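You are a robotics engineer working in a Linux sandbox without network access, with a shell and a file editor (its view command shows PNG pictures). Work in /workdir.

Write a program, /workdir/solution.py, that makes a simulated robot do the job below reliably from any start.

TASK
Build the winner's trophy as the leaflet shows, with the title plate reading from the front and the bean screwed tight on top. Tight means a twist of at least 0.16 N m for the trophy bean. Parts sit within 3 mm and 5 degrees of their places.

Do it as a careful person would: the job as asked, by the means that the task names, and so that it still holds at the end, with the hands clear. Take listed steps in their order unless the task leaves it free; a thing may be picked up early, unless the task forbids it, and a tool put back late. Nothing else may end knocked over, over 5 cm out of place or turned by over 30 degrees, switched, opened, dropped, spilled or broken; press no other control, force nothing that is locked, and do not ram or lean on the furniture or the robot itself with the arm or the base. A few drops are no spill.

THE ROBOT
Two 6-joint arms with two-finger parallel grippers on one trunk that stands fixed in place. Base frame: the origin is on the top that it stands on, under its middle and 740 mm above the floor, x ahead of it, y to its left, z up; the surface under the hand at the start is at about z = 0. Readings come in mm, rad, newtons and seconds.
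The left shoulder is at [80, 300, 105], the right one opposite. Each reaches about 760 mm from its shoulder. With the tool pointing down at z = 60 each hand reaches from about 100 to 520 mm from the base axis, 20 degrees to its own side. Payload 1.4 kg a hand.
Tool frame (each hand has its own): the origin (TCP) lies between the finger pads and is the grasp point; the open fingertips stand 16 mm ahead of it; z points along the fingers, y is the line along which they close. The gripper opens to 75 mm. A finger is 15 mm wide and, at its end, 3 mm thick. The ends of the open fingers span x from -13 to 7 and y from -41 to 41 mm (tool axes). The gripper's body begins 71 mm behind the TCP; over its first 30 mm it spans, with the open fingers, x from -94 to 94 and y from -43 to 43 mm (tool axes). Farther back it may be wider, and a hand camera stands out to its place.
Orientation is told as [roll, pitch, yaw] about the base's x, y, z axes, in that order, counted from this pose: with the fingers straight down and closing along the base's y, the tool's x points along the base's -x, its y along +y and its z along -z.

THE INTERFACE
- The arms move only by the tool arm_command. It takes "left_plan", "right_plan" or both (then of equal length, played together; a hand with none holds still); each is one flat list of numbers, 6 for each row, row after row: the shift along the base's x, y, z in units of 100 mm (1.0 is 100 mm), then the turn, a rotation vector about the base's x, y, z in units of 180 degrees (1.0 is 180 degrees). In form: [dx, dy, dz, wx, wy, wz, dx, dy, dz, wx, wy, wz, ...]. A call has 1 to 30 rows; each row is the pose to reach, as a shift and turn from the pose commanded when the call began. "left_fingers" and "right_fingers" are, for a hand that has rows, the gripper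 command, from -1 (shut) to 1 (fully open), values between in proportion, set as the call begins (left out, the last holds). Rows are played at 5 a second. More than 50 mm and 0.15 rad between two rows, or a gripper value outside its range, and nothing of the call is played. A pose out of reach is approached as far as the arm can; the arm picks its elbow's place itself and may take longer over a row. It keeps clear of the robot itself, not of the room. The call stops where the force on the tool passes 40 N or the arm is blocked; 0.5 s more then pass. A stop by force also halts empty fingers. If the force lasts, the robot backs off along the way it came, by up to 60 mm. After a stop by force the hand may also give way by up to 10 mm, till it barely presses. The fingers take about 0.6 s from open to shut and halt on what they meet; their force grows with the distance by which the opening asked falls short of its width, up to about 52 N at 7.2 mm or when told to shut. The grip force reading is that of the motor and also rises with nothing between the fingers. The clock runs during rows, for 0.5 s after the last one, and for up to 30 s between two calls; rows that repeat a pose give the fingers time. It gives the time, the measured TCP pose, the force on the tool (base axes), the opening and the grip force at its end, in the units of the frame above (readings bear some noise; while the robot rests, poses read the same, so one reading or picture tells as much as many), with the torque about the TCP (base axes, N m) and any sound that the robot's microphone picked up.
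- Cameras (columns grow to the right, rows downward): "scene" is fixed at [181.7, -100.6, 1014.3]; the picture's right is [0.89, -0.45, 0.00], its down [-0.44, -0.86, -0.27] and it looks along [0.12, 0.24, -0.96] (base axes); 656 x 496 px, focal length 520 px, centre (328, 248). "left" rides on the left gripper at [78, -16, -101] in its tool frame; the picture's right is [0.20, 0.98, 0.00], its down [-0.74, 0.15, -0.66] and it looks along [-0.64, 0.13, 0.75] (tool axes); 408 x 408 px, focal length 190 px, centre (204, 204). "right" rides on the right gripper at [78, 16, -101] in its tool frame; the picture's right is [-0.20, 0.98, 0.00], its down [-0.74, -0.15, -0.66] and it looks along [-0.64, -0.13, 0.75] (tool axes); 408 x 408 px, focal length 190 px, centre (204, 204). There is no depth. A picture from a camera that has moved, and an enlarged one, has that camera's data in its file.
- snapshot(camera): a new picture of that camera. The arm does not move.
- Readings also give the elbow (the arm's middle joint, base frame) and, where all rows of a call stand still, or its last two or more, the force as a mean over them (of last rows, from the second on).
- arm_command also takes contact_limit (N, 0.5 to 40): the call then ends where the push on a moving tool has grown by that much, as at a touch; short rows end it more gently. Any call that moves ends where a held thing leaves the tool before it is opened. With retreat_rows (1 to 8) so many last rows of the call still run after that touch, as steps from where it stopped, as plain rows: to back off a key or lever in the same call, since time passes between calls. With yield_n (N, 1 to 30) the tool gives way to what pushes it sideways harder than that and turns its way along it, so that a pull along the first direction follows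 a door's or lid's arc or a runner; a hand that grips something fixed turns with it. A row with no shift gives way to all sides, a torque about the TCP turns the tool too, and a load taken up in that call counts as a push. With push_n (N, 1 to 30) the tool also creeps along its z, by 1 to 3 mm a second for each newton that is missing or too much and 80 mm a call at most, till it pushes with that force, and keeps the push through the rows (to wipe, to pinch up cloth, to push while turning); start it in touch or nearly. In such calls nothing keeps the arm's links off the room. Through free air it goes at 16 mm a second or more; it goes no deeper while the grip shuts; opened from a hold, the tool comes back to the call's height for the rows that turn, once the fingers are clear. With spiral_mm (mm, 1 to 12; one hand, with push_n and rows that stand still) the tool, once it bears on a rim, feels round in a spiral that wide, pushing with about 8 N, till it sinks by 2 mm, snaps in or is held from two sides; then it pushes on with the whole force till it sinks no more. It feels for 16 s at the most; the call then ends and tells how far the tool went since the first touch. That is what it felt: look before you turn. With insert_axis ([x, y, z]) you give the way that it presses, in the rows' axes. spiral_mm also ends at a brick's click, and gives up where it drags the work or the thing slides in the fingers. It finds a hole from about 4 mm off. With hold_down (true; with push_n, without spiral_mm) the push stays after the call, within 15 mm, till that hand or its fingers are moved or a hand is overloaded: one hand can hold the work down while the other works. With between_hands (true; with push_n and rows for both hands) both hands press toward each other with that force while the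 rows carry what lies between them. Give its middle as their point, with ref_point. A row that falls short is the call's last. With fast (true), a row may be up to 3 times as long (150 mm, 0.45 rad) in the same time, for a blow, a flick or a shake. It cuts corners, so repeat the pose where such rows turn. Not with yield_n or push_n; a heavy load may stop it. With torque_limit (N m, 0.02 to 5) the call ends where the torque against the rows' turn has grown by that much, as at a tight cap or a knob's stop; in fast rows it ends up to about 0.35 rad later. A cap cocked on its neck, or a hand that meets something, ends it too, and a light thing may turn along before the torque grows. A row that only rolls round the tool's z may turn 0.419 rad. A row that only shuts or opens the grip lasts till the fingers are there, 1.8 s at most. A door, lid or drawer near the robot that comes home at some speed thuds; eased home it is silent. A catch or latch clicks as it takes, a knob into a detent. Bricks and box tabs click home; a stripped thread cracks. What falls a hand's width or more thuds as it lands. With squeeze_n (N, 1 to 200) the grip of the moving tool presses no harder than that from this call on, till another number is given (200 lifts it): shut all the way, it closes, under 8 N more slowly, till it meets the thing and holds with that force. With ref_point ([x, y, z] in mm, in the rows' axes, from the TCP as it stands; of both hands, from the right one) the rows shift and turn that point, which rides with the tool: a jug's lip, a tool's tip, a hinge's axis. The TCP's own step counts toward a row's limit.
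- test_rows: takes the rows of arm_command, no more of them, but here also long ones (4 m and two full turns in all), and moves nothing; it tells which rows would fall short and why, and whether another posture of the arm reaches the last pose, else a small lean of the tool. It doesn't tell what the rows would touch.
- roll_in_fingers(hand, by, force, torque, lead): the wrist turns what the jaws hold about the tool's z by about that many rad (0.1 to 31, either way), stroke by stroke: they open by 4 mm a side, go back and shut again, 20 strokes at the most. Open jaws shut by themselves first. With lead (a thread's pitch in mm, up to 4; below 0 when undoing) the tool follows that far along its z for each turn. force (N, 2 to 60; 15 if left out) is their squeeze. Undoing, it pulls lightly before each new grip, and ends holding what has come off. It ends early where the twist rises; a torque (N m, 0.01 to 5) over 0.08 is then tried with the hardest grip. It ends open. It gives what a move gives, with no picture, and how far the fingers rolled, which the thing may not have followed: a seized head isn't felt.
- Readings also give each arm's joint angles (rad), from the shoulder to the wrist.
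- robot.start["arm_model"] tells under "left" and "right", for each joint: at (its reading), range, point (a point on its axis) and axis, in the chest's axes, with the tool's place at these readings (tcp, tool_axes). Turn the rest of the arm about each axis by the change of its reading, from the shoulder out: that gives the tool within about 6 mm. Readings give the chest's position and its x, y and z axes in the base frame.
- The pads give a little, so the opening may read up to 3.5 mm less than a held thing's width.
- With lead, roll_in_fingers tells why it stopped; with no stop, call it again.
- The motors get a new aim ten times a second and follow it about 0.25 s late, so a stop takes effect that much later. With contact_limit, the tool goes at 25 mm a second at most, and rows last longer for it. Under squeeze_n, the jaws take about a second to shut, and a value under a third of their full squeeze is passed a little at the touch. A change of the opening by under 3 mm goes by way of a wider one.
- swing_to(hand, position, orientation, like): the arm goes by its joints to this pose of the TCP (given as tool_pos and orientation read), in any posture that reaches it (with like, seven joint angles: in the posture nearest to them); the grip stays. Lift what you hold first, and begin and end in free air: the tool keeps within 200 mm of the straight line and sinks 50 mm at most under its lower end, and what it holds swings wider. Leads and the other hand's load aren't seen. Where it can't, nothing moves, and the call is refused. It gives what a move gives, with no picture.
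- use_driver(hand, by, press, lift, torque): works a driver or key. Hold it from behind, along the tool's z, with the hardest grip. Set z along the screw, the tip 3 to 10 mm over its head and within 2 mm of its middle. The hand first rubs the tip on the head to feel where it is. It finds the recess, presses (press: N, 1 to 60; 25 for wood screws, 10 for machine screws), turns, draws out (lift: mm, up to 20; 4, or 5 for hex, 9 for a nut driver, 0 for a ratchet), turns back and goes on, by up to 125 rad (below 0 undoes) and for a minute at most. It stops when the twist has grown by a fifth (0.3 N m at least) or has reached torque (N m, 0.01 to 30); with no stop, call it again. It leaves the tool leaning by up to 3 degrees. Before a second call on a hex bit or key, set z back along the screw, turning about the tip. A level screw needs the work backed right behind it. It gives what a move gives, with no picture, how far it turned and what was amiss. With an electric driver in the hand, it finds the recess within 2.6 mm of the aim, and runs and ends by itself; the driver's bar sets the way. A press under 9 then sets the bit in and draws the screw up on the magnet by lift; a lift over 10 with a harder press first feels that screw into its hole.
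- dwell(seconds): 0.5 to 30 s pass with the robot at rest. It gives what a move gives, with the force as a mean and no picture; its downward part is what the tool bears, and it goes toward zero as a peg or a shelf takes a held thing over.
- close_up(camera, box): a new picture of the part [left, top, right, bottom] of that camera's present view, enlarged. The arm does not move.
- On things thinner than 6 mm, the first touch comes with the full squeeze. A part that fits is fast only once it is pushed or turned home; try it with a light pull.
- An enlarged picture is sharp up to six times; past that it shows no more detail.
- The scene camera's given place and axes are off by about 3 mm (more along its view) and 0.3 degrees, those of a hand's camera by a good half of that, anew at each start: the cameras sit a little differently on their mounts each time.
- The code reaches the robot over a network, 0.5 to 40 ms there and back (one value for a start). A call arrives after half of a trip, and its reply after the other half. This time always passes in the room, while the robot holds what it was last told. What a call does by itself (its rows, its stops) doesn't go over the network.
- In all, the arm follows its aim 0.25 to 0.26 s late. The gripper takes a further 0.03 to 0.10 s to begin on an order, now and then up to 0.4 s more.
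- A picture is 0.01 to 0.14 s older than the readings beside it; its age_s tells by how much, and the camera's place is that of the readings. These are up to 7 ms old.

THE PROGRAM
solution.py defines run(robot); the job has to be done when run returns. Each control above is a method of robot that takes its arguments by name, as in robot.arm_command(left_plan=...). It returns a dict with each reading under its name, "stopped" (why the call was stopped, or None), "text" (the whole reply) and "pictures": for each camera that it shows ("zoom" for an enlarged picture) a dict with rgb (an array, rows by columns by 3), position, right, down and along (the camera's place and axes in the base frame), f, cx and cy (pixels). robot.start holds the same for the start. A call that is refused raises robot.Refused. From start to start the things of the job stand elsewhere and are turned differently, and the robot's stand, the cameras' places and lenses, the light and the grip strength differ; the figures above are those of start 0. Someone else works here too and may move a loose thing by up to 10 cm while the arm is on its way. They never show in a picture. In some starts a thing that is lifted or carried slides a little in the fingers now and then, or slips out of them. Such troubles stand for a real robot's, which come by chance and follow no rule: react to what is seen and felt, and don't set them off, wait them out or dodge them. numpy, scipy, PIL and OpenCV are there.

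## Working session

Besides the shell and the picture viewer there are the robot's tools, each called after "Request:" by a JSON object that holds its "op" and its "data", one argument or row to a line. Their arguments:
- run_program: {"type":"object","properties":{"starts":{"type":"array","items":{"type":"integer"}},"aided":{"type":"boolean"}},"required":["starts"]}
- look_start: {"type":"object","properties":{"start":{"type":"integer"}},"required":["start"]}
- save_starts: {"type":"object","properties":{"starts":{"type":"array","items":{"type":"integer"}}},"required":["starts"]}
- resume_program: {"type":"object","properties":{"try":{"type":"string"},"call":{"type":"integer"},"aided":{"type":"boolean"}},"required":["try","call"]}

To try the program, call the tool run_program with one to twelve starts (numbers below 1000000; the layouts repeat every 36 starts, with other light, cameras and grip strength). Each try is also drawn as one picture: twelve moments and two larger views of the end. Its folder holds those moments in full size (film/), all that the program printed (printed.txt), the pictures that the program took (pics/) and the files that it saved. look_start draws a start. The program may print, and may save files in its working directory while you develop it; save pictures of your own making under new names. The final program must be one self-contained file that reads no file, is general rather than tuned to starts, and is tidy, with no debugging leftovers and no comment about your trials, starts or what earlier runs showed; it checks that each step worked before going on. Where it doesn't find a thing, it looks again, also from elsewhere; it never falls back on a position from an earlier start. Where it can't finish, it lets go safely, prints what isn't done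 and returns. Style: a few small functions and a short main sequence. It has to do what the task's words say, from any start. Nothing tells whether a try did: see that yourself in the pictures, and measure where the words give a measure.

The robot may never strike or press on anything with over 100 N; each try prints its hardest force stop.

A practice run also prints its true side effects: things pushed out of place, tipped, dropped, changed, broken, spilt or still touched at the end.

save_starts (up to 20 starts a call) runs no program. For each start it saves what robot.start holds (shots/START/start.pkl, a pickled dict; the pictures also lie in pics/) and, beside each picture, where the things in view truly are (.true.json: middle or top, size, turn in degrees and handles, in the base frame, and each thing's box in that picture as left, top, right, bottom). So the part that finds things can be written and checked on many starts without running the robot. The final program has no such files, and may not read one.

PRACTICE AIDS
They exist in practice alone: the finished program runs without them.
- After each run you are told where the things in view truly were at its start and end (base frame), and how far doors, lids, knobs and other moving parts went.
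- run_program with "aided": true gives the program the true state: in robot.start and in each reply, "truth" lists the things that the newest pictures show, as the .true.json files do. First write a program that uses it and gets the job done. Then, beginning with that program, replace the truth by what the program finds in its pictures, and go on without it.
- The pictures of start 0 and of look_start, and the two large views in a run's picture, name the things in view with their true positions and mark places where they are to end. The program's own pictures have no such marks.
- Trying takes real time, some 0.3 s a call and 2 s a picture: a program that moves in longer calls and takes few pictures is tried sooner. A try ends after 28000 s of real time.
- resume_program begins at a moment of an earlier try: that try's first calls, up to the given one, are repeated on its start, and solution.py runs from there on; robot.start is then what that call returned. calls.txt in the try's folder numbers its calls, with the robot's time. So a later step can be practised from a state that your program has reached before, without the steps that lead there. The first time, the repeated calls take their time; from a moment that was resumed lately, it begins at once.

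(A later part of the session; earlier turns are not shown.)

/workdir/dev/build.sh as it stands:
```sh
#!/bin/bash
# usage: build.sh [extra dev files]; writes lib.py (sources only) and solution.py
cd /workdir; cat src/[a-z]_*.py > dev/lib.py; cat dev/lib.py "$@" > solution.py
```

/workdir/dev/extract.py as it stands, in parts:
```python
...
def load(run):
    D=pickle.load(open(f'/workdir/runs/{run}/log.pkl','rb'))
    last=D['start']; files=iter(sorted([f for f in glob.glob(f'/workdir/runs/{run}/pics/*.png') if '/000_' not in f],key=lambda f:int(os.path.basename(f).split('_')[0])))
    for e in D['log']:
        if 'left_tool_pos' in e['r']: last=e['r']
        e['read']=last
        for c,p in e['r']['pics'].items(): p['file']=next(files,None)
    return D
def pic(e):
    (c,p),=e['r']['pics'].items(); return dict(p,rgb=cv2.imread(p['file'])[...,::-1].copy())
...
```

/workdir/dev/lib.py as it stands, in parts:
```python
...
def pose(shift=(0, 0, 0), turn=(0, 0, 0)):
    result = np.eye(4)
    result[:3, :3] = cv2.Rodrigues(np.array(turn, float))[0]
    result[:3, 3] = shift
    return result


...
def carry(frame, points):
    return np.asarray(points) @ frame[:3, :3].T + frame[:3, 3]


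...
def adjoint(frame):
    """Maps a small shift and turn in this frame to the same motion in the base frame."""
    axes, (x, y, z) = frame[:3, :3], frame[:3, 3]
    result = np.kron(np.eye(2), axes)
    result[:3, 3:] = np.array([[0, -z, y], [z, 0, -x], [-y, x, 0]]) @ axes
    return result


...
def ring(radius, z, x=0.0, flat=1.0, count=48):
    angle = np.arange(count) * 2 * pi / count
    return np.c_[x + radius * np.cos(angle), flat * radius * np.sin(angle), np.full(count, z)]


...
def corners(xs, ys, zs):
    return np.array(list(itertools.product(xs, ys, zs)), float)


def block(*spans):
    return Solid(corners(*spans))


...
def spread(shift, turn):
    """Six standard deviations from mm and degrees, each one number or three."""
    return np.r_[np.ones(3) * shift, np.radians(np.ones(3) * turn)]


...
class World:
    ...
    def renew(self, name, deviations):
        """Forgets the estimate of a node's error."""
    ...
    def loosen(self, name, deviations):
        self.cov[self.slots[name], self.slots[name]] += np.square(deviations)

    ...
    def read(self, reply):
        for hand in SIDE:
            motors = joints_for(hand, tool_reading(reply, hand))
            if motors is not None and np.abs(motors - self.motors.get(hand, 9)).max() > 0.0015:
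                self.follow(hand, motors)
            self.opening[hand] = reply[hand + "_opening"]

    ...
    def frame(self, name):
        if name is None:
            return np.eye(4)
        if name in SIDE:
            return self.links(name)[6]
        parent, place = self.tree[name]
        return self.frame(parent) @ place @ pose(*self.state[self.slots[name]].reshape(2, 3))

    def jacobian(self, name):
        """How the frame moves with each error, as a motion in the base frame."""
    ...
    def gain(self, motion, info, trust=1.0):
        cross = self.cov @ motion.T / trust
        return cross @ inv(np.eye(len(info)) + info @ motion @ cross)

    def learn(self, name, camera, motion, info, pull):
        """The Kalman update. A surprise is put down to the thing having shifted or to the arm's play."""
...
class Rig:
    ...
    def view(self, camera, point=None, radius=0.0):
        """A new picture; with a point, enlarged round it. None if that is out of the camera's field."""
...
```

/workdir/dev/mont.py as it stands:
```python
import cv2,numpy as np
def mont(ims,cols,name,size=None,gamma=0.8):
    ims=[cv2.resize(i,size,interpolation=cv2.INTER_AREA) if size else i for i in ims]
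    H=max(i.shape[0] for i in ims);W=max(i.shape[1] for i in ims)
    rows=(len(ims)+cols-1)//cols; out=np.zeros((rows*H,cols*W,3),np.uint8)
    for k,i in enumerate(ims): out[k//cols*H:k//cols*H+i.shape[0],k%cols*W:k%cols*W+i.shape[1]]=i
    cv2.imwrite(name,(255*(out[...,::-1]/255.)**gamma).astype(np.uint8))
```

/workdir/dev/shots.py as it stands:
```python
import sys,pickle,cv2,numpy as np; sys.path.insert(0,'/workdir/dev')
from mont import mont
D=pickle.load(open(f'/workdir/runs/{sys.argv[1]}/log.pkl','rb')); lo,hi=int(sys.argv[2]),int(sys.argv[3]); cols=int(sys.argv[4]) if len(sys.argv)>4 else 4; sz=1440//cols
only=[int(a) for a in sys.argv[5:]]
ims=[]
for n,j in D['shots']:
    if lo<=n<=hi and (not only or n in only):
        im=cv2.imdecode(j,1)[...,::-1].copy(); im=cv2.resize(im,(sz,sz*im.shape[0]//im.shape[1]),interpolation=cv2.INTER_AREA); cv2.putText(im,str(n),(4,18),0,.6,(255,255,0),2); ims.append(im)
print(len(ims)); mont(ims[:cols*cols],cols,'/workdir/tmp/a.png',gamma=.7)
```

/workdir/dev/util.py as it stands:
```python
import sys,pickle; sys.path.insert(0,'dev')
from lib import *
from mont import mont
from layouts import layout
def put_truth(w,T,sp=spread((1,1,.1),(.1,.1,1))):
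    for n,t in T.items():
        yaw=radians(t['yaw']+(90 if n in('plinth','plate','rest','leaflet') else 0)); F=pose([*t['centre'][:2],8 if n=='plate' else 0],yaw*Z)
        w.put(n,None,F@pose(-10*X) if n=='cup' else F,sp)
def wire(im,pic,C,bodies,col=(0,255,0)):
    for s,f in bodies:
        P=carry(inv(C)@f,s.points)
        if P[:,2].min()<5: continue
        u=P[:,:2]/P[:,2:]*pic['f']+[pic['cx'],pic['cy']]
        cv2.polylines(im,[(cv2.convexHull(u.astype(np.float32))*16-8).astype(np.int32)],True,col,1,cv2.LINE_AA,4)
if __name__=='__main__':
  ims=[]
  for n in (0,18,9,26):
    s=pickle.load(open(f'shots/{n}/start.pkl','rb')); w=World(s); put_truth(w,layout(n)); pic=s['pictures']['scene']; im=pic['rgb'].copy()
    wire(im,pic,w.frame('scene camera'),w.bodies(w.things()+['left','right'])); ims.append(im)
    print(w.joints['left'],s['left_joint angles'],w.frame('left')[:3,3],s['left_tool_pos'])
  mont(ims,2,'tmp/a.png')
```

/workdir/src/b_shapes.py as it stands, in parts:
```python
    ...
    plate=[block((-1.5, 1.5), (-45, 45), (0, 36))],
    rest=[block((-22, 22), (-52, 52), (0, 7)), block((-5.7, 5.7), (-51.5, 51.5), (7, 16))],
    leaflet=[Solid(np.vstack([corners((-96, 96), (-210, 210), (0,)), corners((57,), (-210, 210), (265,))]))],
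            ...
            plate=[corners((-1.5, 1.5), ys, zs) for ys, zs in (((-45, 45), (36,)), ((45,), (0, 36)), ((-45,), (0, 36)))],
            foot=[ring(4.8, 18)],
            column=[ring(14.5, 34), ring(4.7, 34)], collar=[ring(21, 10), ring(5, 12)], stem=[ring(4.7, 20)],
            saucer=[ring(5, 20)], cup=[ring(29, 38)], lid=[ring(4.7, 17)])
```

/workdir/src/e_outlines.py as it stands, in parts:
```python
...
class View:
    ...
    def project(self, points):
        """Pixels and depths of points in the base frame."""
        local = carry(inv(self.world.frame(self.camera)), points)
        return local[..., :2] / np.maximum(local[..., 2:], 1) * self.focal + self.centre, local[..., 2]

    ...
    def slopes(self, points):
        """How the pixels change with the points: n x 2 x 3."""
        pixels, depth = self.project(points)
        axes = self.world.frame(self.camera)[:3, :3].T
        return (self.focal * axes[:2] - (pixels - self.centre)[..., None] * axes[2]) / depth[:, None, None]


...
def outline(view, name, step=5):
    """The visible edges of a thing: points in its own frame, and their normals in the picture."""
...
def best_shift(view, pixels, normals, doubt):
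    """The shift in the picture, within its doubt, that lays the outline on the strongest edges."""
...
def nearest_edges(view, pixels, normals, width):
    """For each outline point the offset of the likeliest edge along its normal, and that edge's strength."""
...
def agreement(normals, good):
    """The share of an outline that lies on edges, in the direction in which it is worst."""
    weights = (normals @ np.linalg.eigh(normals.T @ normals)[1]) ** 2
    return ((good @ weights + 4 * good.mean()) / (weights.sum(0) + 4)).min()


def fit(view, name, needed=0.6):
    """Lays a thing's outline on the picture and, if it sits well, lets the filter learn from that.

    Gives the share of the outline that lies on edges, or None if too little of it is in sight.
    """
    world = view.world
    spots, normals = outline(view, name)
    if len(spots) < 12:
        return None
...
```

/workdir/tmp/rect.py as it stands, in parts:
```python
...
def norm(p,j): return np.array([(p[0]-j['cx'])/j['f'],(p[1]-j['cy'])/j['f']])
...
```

View /workdir/tmp/a.png

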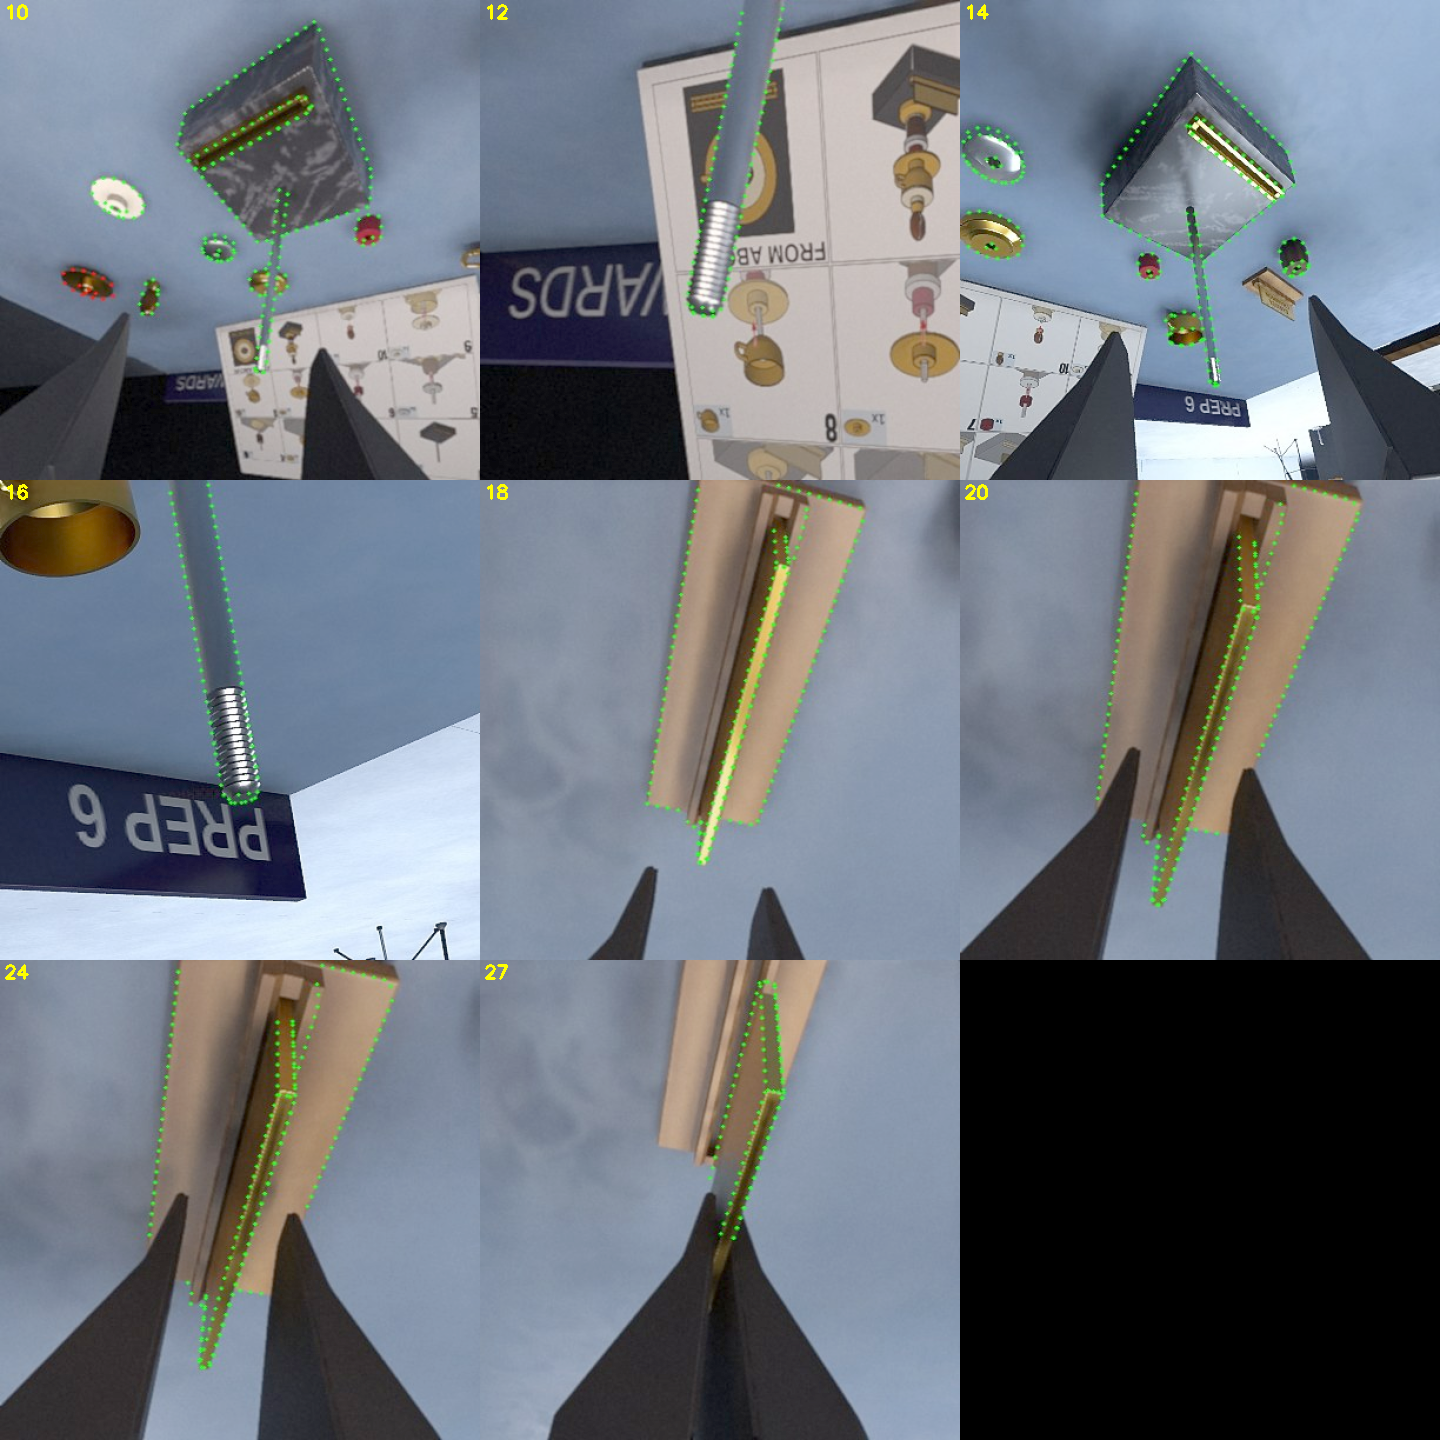

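```bash
cd /workdir; python - <<'E'
import sys; sys.path.insert(0,'dev')
from extract import *
D=load('015_start4'); F=pickle.load(open('runs/fake/log.pkl','rb')); S={n:cv2.imdecode(j,1)[...,::-1] for n,j in F['shots']}; ims=[]
for n,box in ((14,(110,35,300,225)),(10,(140,10,330,200)),(8,(235,165,425,355))):
    e=[e for e in D['log'] if e['n']==n][0]; p=pic(e)['rgb']
    ims.append(cv2.resize(S[n][box[1]:box[3],box[0]:box[2]],(480,480),interpolation=cv2.INTER_CUBIC))
for n,box in ((14,(110,35,300,225)),(10,(140,10,330,200)),(8,(235,165,425,355))):
    e=[e for e in D['log'] if e['n']==n][0]; p=pic(e)['rgb']
    ims.append(cv2.resize(p[box[1]:box[3],box[0]:box[2]],(480,480),interpolation=cv2.INTER_CUBIC))
mont(ims,3,'tmp/a.png',gamma=.6)
print([t for t in D['start']['truth'] if 'plinth' in t['name'] or 'rest' in t['name']])
E
```

```text
[{'name': 'plate rest', 'centre': [368.0, 276.0, 9.0], 'size': [104.0, 44.0, 17.0], 'yaw': -95.0, 'tilt': 0, 'foot_top_z': [0.0, 17.0]}, {'name': 'trophy plinth', 'centre': [290.0, 50.0, 105.0], 'size': [116.0, 130.0, 211.0], 'yaw': -90.0, 'tilt': 0, 'foot_top_z': [0.0, 211.0]}]
```

View /workdir/tmp/a.png

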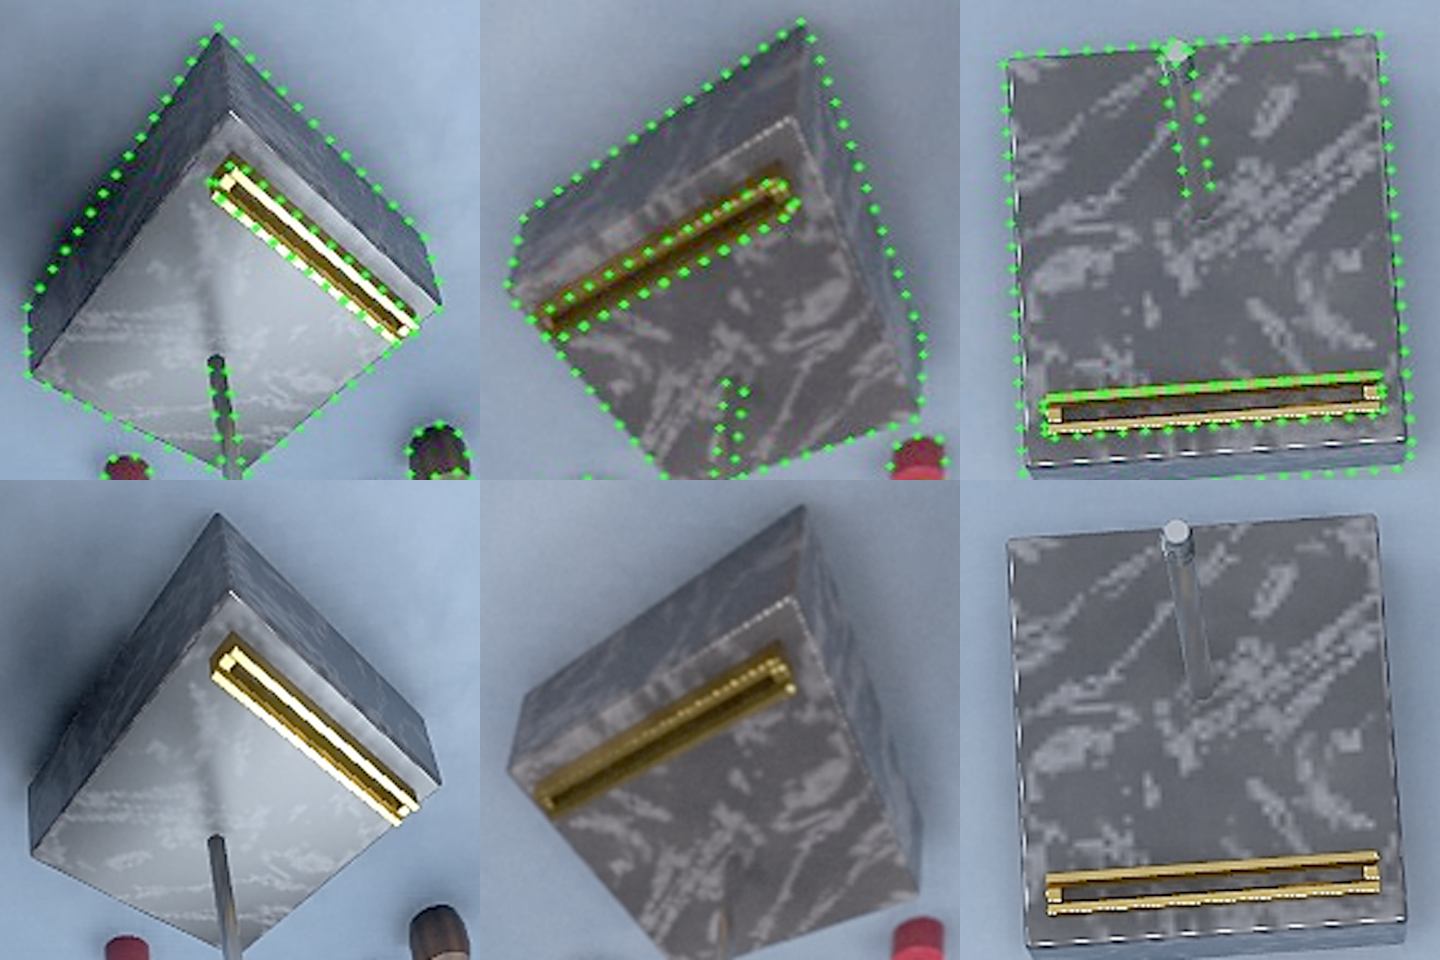

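```bash
cd /workdir; python - <<'E'
s=open('src/e_outlines.py').read()
i=s.index('def fit(view')
s=s[:i]+'''def pixel_rows(view, points, normals, middle):
    """How far outline points move along their normals for a small shift and turn about the middle."""
    pull = np.einsum("ni,nij->nj", normals, view.slopes(points))
    return np.c_[pull, np.cross(points - middle, pull)]


def fit(view, name, needed=0.6):
    """Lays a thing's outline on the picture and, if it sits well, lets the filter learn from that.

    Gives the share of the outline that lies on edges, or None if too little of it is in sight.
    """
    world = view.world
    spots, normals = outline(view, name)
    if len(spots) < 12:
        return None
    points = carry(world.frame(name), spots)
    middle = points.mean(0)
    slope, ray = view.slopes(middle[None])[0], middle - world.frame(view.camera)[:3, 3]
    per_mm = norm(slope[0])
    doubt = slope @ world.doubt(name, view.camera, middle) @ slope.T + per_mm ** 2 * np.eye(2)
    shift = best_shift(view, view.project(points)[0], normals, 2 * doubt)
    warp = pixel_rows(view, points, normals, middle)
    warp -= normals @ np.linalg.lstsq(normals, warp)[0]
    # Each picture has errors of its own, most of all in the distance that it tells by size.
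    world.renew("picture", np.r_[spread(hypot(0.2, 0.3 / per_mm), 0.2), hypot(0.3, 0.1 * per_mm) / np.std(warp[:, :3] @ ray)])
    prior, finest, width = world.state.copy(), 1.5 * max(1, per_mm / 4), 0
    for count in itertools.count():
        if count % 3 == 1:
            spots, normals = outline(view, name)
            if len(spots) < 12:
                world.state = prior
                return None
        motion = adjoint(pose(-middle)) @ (world.jacobian(name) - world.jacobian(view.camera))
        if count == 0:
            doubt = np.sqrt(((warp @ motion @ world.cov) * (warp @ motion)).sum(1).max())
            width = np.clip(3 * doubt, 3 * finest, 10 * finest)
        own = world.slots["picture"]
        motion[:, own] = np.c_[np.eye(6), np.r_[ray, 0, 0, 0]]
        points = carry(world.frame(name), spots)
        rows = pixel_rows(view, points, normals, middle)
        lead = shift * (count == 0) + normals * (rows @ motion[:, own] @ world.state[own])[:, None]
        offset, strength = nearest_edges(view, view.project(points)[0] + lead, normals, width)
        weight = strength / (1 + (offset / (0.8 * width)) ** 2) ** 2
        weight *= min(1, 20 / (weight.sum() + 1e-9)) / (0.35 * min(width, 3 * finest)) ** 2
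        miss = offset + normals @ shift * (count == 0) + rows @ (motion @ (world.state - prior))
        evidence = motion, rows.T @ (rows * weight[:, None]), rows.T @ (weight * miss)
        world.state = prior + world.gain(*evidence[:2], trust=0.15) @ evidence[2]
        if width == finest:
            break
        width = max(0.85 * width, finest)
    world.state, share = prior, agreement(normals, (np.abs(offset) < 0.8 * width) & (strength > 0.4))
    if share >= needed:
        world.learn(name, view.camera, *evidence)
    return share


'''
open('src/e_outlines.py','w').write(s)
s=open('src/b_shapes.py').read()
s=s.replace("(7, 16))","(7, 17))")
open('src/b_shapes.py','w').write(s)
E
dev/build.sh dev/hooks.py dev/m1.py; python dev/fake.py 015_start4 2>&1 | tail -n 1; cat runs/fake/notes.txt;
```

```text
TypeError: unsupported operand type(s) for -: 'NoneType' and 'float'
[1]    fit left fingertips share 0.96 side 1.4 depth 1.9 (d 136 f 525)
[1] cal 0.9580840984360512 [-0.12 -0.9  -1.99  0.   -0.   -0.  ]
[2]    fit right fingertips share 0.94 side 2.3 depth -1.5 (d 137 f 528)
[2] cal 0.9351966126473852 [-0.77  1.67  1.66 -0.   -0.    0.  ]
[8]    fit scene plinth share 0.97 side 4.2 depth 0.8 (d 1032 f 1291)
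[10]    fit left plinth share 0.85 side 33.8 depth 5.0 (d 367 f 302)
[10]    fit left foot share 0.86 side 0.8 depth 1.1 (d 540 f 302)
[10]    fit left collar share 0.94 side 0.6 depth -0.5 (d 491 f 302)
[10]    fit left stem share 1.00 side 1.0 depth 1.0 (d 446 f 302)
[10]    fit left saucer share 0.62 side 5.0 depth -11.0 (d 659 f 302)
[10]    fit left lid share 0.84 side 3.6 depth 0.2 (d 471 f 302)
[10]    fit left bean share 1.00 side 1.9 depth 0.3 (d 601 f 302)
[12]    fit left plinth share 0.83 side 2.8 depth 1.2 (d 360 f 983)
[14]    fit right plinth share 0.92 side 12.3 depth 3.9 (d 366 f 296)
[14]    fit right foot share 1.00 side 0.9 depth 0.4 (d 448 f 296)
[14]    fit right column share 0.97 side 1.0 depth 0.6 (d 475 f 296)
[14]    fit right collar share 0.84 side 1.4 depth 0.2 (d 381 f 296)
[14]    fit right stem share 1.00 side 0.4 depth 0.1 (d 457 f 296)
[14]    fit right cup share 0.92 side 1.3 depth 1.3 (d 571 f 296)
[16]    fit right plinth share 0.94 side 0.8 depth 0.2 (d 364 f 983)
[16] ===== plate
[18]    fit left rest share 0.83 side 4.1 depth -3.1 (d 212 f 498)
[18]    fit left plate share 0.93 side 1.3 depth -0.3 (d 194 f 498)
[19] descend None [-0.8  0.6  1.1]
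[20]    fit left rest share 0.85 side 2.9 depth -0.7 (d 155 f 488)
[20]    fit left plate share 0.95 side 0.9 depth -0.1 (d 141 f 488)
[24] settle None [-0.7  0.8  0.7] miss [ 1.26 -0.21 -4.7 ]
[24]    fit left rest share 0.20 side 0.0 depth 0.0 (d 154 f 471)
[24]    fit left plate share 0.95 side 1.8 depth -2.4 (d 141 f 471)
[24] miss [ 0.25  2.77 -5.22]
[25] closed plate 2.4 29.1 [-1.2   0.22  0.55]
[26] lifted 2.4 [-0.3  0.1 -3.3]
[27]    fit left plate share 0.64 side 1.5 depth 0.0 (d 138 f 459)
[27] in hand [ 0.5  -1.62 -1.13 -2.28 -1.49 -0.6 ]
```

```bash
cd /workdir; python dev/shots.py fake 18 27 2
```

```text
4
```

View /workdir/tmp/a.png

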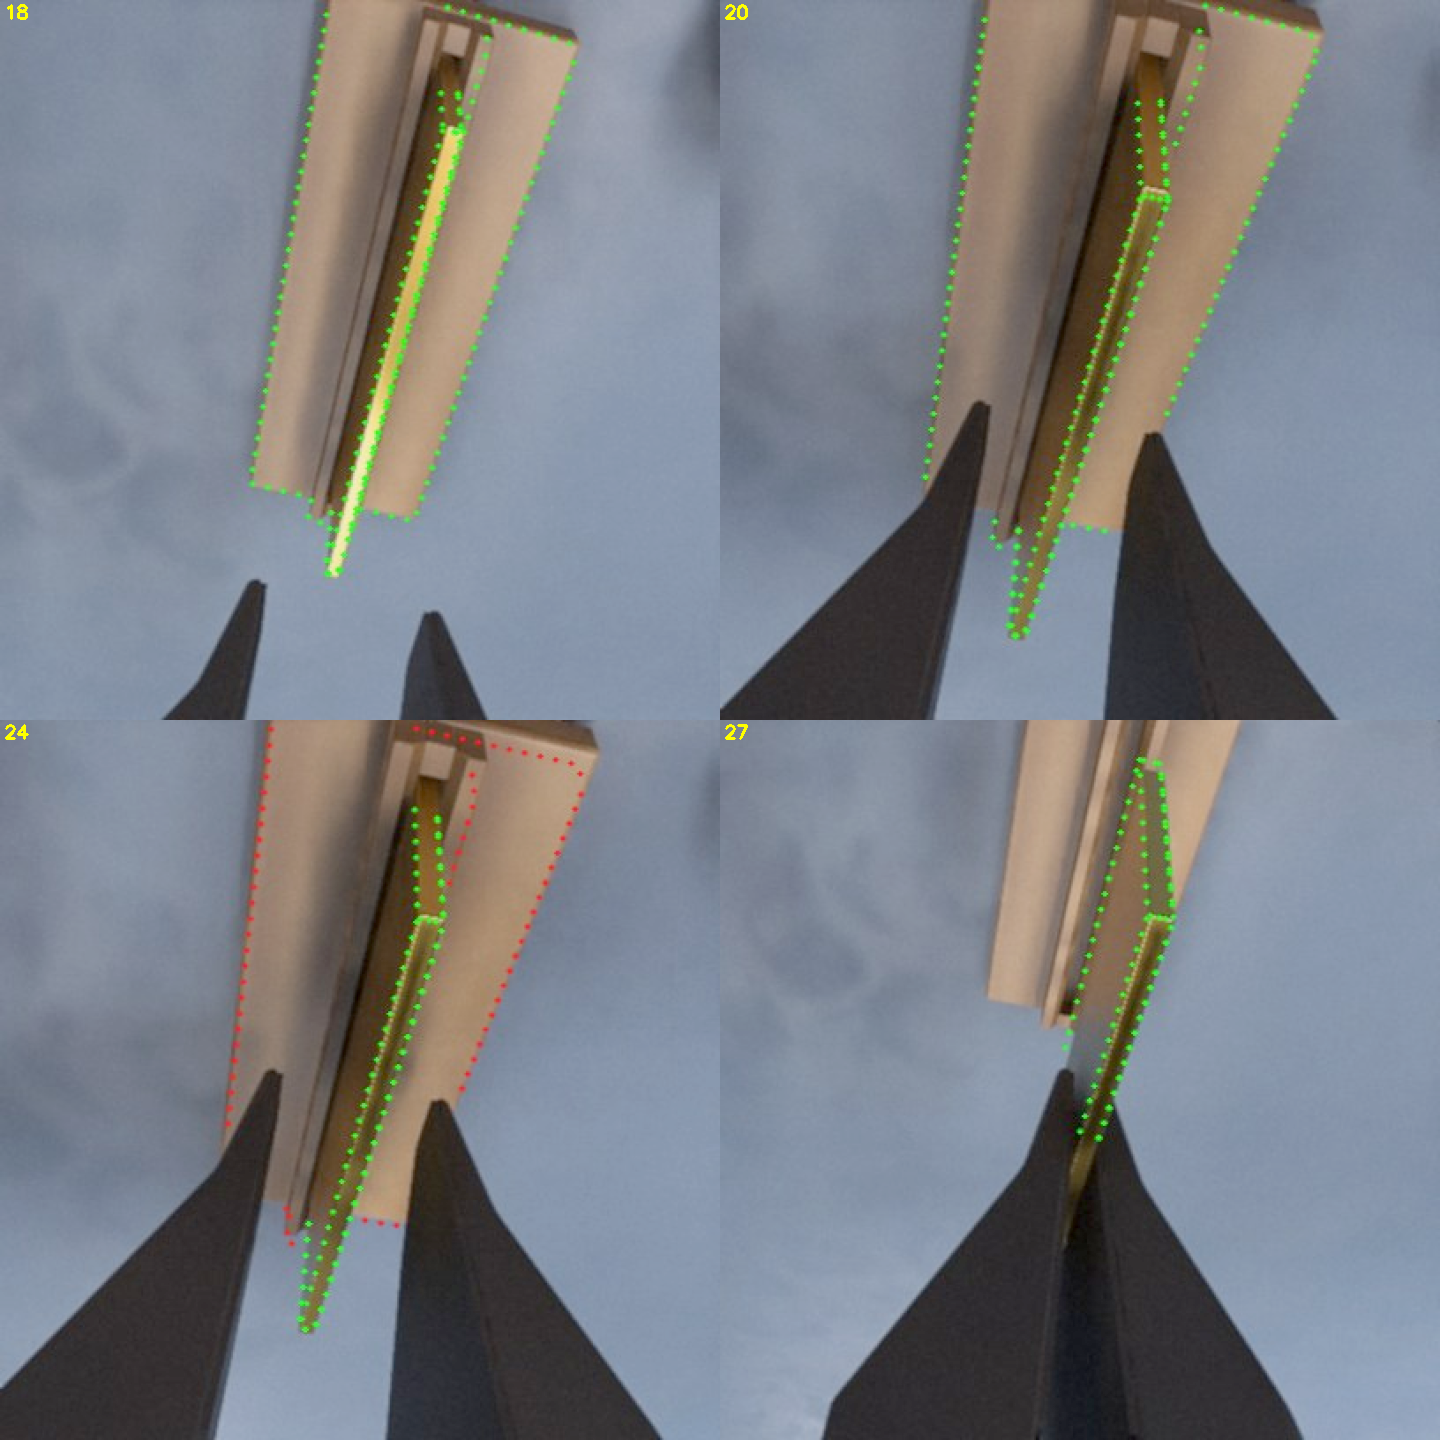

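```bash
cd /workdir; python - <<'E'
s=open('src/e_outlines.py').read()
s=s.replace('''    world.renew("picture", np.r_[spread(hypot(0.2, 0.3 / per_mm), 0.2), hypot(0.3, 0.1 * per_mm) / np.std(warp[:, :3] @ ray)])
''','''    noise = np.r_[spread(hypot(0.15, 0.3 / per_mm), 0.2), hypot(0.25, 0.08 * per_mm) / np.std(warp[:, :3] @ ray)]
    world.renew("picture", noise)
''').replace('''    if share >= needed:
''','''    if share >= needed:
        world.loosen("picture", 8 * (1 - share) * noise)
''')
open('src/e_outlines.py','w').write(s)
s=open('src/b_shapes.py').read()
s=s.replace("(-52, 52), (0, 7)), block((-5.7, 5.7), (-51.5, 51.5), (7, 17))","(-52, 52), (0, 8)), block((-5.7, 5.7), (-51, 51), (8, 17))")
s=s.replace('''            foot=[ring(4.8, 18)],
''','''            rest=[corners((-22, 22), (-52, 52), (8,)), corners((-5.7, 5.7), (-51, 51), (17,))],
            foot=[ring(4.8, 18)],
''')
open('src/b_shapes.py','w').write(s)
E
dev/build.sh dev/hooks.py dev/m1.py; python dev/fake.py 015_start4 2>&1 | tail -n 1; tail -n 14 runs/fake/notes.txt
```

```text
TypeError: unsupported operand type(s) for -: 'NoneType' and 'float'
[16] ===== plate
[18]    fit left rest share 0.63 side 4.0 depth -0.7 (d 210 f 498)
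[18]    fit left plate share 0.70 side 1.5 depth 1.3 (d 195 f 498)
[19] descend None [-0.8  0.6  1.1]
[20]    fit left rest share 0.54 side 0.0 depth 0.0 (d 157 f 488)
[20]    fit left plate share 0.96 side 2.3 depth -3.8 (d 144 f 488)
[24] settle None [-0.7  0.8  0.7] miss [ 0.33  2.41 -6.  ]
[24]    fit left rest share 0.50 side 0.0 depth 0.0 (d 151 f 471)
[24]    fit left plate share 0.95 side 0.7 depth -0.5 (d 139 f 471)
[24] miss [ 0.12  3.32 -5.85]
[25] closed plate 2.4 29.1 [-1.2   0.22  0.55]
[26] lifted 2.4 [-0.3  0.1 -3.3]
[27]    fit left plate share 0.65 side 1.3 depth 0.2 (d 137 f 459)
[27] in hand [ 0.52 -1.29 -1.06 -2.08 -1.68 -0.49]
```

Request:
{"op": "run_program", "data": {
  "starts": [4],
  "aided": true
}}

```text
start 4: the program ran to its end; ended at 86 s after 77 calls; force stops 0; side effects: trophy foot is still touched; picture: runs/016_start4/film.png
truly, at the start (base frame, mm): title plate middle [368.0, 276.0, 26.0], turned -95.0 degrees; trophy foot middle [474.0, -68.0, 9.0], turned 172.0 degrees; trophy column middle [300.0, 223.0, 17.0], turned -68.0 degrees; trophy collar middle [379.0, -88.0, 6.0], turned 57.0 degrees; trophy stem middle [421.0, 87.0, 10.0], turned 166.0 degrees; trophy saucer middle [354.0, -346.0, 10.0], turned -143.0 degrees; trophy cup middle [502.0, 201.0, 19.0], turned -106.0 degrees; trophy lid middle [260.0, -143.0, 9.0], turned -75.0 degrees; trophy bean middle [409.0, -247.0, 29.0], turned -104.0 degrees; plate rest middle [368.0, 276.0, 9.0], turned -95.0 degrees; trophy plinth middle [290.0, 50.0, 105.0], turned -90.0 degrees; leaflet middle [663.0, -30.0, 133.0], turned -88.0 degrees
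truly, at the end (base frame, mm): title plate middle [240.0, 52.0, 64.0], turned -90.0 degrees; trophy foot middle [301.0, 50.0, 220.0], turned -116.0 degrees; trophy column middle [300.0, 223.0, 17.0], turned -68.0 degrees; trophy collar middle [379.0, -88.0, 6.0], turned 57.0 degrees; trophy stem middle [421.0, 87.0, 10.0], turned 166.0 degrees; trophy saucer middle [354.0, -346.0, 10.0], turned -143.0 degrees; trophy cup middle [502.0, 201.0, 19.0], turned -106.0 degrees; trophy lid middle [260.0, -143.0, 9.0], turned -75.0 degrees; trophy bean middle [409.0, -247.0, 29.0], turned -104.0 degrees; trophy plinth middle [290.0, 50.0, 105.0], turned -90.0 degrees; plate rest middle [366.0, 276.0, 9.0], turned -95.0 degrees; leaflet middle [663.0, -30.0, 133.0], turned -88.0 degrees
Traceback (most recent call last):
  File "solution.py", line 886, in run
    try: body(robot)
         ~~~~^^^^^^^
  File "solution.py", line 988, in body
    rig=begin(robot); note('===== plate'); plate(rig); stack(rig,ORDER)
                                                       ~~~~~^^^^^^^^^^^
  File "solution.py", line 985, in stack
    thread(rig,hand,name,yaw,way); break
    ~~~~~~^^^^^^^^^^^^^^^^^^^^^^^
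  File "solution.py", line 925, in thread
    if s: raise Trouble('missed')
          ^^^^^^^^^^^^^^^^^^^^^^^
<run_path>.Trouble: missed
```

```bash
cd /workdir; tail -n +24 runs/016_start4/notes.txt | cut -c1-230; python dev/shots.py 016_start4 26 45 4
```

```text
[19] descend None [0.1 0.6 1.5]
[20]    fit left rest share 0.85 side 1.3 depth -0.3 (d 166 f 454)
[20]    fit left plate share 0.88 side 1.0 depth 0.2 (d 153 f 454)
[23] settle None [ 3.9  0.6 -0.8] miss [-1.04 -0.28  0.64]
[24]    fit left rest share 0.81 side 0.7 depth 0.1 (d 156 f 441)
[24]    fit left plate share 0.89 side 0.3 depth 0.3 (d 144 f 441)
[24] miss [-0.85 -0.19  0.98]
[25] closed plate 2.4 28.8 [ 2.94  0.15 -0.03]
[26] lifted 2.4 [-1.5  0.8 -3.2]
[27]    fit left plate share 0.69 side 6.2 depth 2.3 (d 143 f 462)
[27] in hand [-0.83  5.82 -5.58  8.81  3.38  0.89]
[29]    fit left plinth share 0.70 side 1.6 depth -0.1 (d 225 f 491)
[29]    fit left plate share 0.70 side 0.9 depth 1.1 (d 146 f 491)
[30] miss [0.36 0.15 2.75] [-1.37 -1.03  0.23] sd [0.97 2.51 2.98] inhand [ 0.08  4.05 -5.99  7.32  2.08  0.54]
[34]    fit left plinth share 0.76 side 0.8 depth -0.5 (d 207 f 488)
[34]    fit left plate share 0.96 side 0.7 depth 4.2 (d 147 f 488)
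[35] miss [ 2.16 -3.1  -3.88] [-1.18 -0.48 -0.42] sd [0.77 1.86 2.43] inhand [ 1.16  0.58 -8.78  5.85  1.41  0.1 ]
[39]    fit left plinth share 0.67 side 0.2 depth -0.2 (d 212 f 501)
[39]    fit left plate share 0.95 side 0.9 depth 0.6 (d 151 f 501)
[40] miss [-0.29 -1.76 -0.19] [-1.33 -0.07 -0.78] sd [0.61 1.54 2.14] inhand [ 1.17 -0.93 -8.67  4.44  1.2  -0.24]
[44]    fit left plinth share 0.64 side 0.5 depth -0.1 (d 213 f 504)
[44]    fit left plate share 0.97 side 0.3 depth -0.1 (d 152 f 504)
[45] miss [-0.34 -0.81  0.35] [-0.58  0.02  0.23] sd [0.61 1.39 1.99] inhand [ 1.16 -1.29 -8.42  3.98  1.08 -0.32]
[49]    fit left plinth share 0.75 side 0.7 depth -0.1 (d 211 f 501)
[49]    fit left plate share 0.95 side 0.1 depth 0.1 (d 152 f 501)
[50] miss [ 2.46  0.01 -1.79] [-0.05 -0.09 -0.06] sd [0.52 1.26 1.86] inhand [ 1.24 -1.48 -8.39  3.77  0.96 -0.33]
[51] insert None [ 0.45 -0.23  2.37] [ 2.8 -1.7  5.1]
[52]    fit left plinth share 0.57 side 0.4 depth 0.0 (d 204 f 485)
[52]    fit left plate share 0.98 side 0.0 depth 0.2 (d 152 f 485)
[52] in slot [ 0.18 -0.49  2.35]
[55] seated [0. 0. 0. 0. 0. 0.] {'name': 'title plate', 'centre': [240.0, 52.0, 64.0], 'size': [90.0, 3.0, 36.0], 'yaw': -90.0, 'tilt': 5, 'foot_top_z': [42.0, 85.0]}
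[55] ===== foot right tilt 35.00257814874628 ends 0.0
[57]    fit right foot share 0.81 side 6.1 depth 0.1 (d 175 f 675)
[58] descend None [ 0.  -0.6  2.9]
[59]    fit right foot share 0.74 side 0.3 depth 0.0 (d 141 f 706)
[62] settle None [-0.6  0.9  0.1] miss [-0.89 -0.35 -0.13]
[63]    fit right foot share 0.70 side 0.1 depth 0.1 (d 137 f 719)
[63] miss [-1.02 -0.38 -0.03]
[64] closed foot 55.1 16.9 [2.94 1.75 1.22]
[65] lifted 55.1 [ 1.4  1.2 -2.4]
[66]    fit right foot share 0.70 side 0.2 depth 0.0 (d 134 f 664)
[66] in hand [-0.13  0.18 -0.14  0.    0.38 -0.16]
[68]    fit right plinth share 0.94 side 1.0 depth -0.1 (d 305 f 700)
[68]    fit right foot share 0.77 side 0.1 depth 0.1 (d 134 f 700)
[69]    fit left plinth share 0.98 side 0.1 depth -0.2 (d 366 f 1142)
[69]    fit left foot share 0.79 side 1.9 depth 1.9 (d 259 f 1142)
[69] first miss [ 2.88 -1.65  7.53]
[72] thinks [-0.81  0.52  2.51]
[73]    fit right plinth share 1.00 side 0.3 depth 0.0 (d 291 f 732)
[73]    fit right foot share 0.61 side 0.0 depth 0.0 (d 133 f 732)
[74]    fit left plinth share 0.97 side 0.1 depth 0.0 (d 367 f 1142)
[74]    fit left foot share 0.76 side 0.2 depth 0.6 (d 260 f 1142)
[74] miss [-0.4   0.23  2.48] sd [0.31 0.51 0.44] inhand [0.3  0.54 0.07 0.15 0.36 0.02] [-0.2  1.3  0. ]
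[75] STOPPED stopped in row 2 (right hand): the force on the tool changed by as much as was asked; the commanded pose now lies on the row's line, as far along as the tool got
[75] entered stopped in row 2 (right hand): the force on the tool changed by as much as was asked; the commanded pose now lies on the row's line, as far along as the tool got [-1.11 -0.1   1.57] [2.4 3.2 2.3]
[76]    fit right plinth share 0.99 side 0.3 depth 0.0 (d 287 f 740)
[76]    fit right foot share 0.60 side 0.0 depth 0.0 (d 133 f 740)
[77]    fit left plinth share 0.95 side 0.1 depth -0.0 (d 367 f 1142)
[77]    fit left foot share 0.68 side 1.0 depth 0.5 (d 262 f 1142)
[77] on rod [-1.03 -0.21  0.65]
5
```

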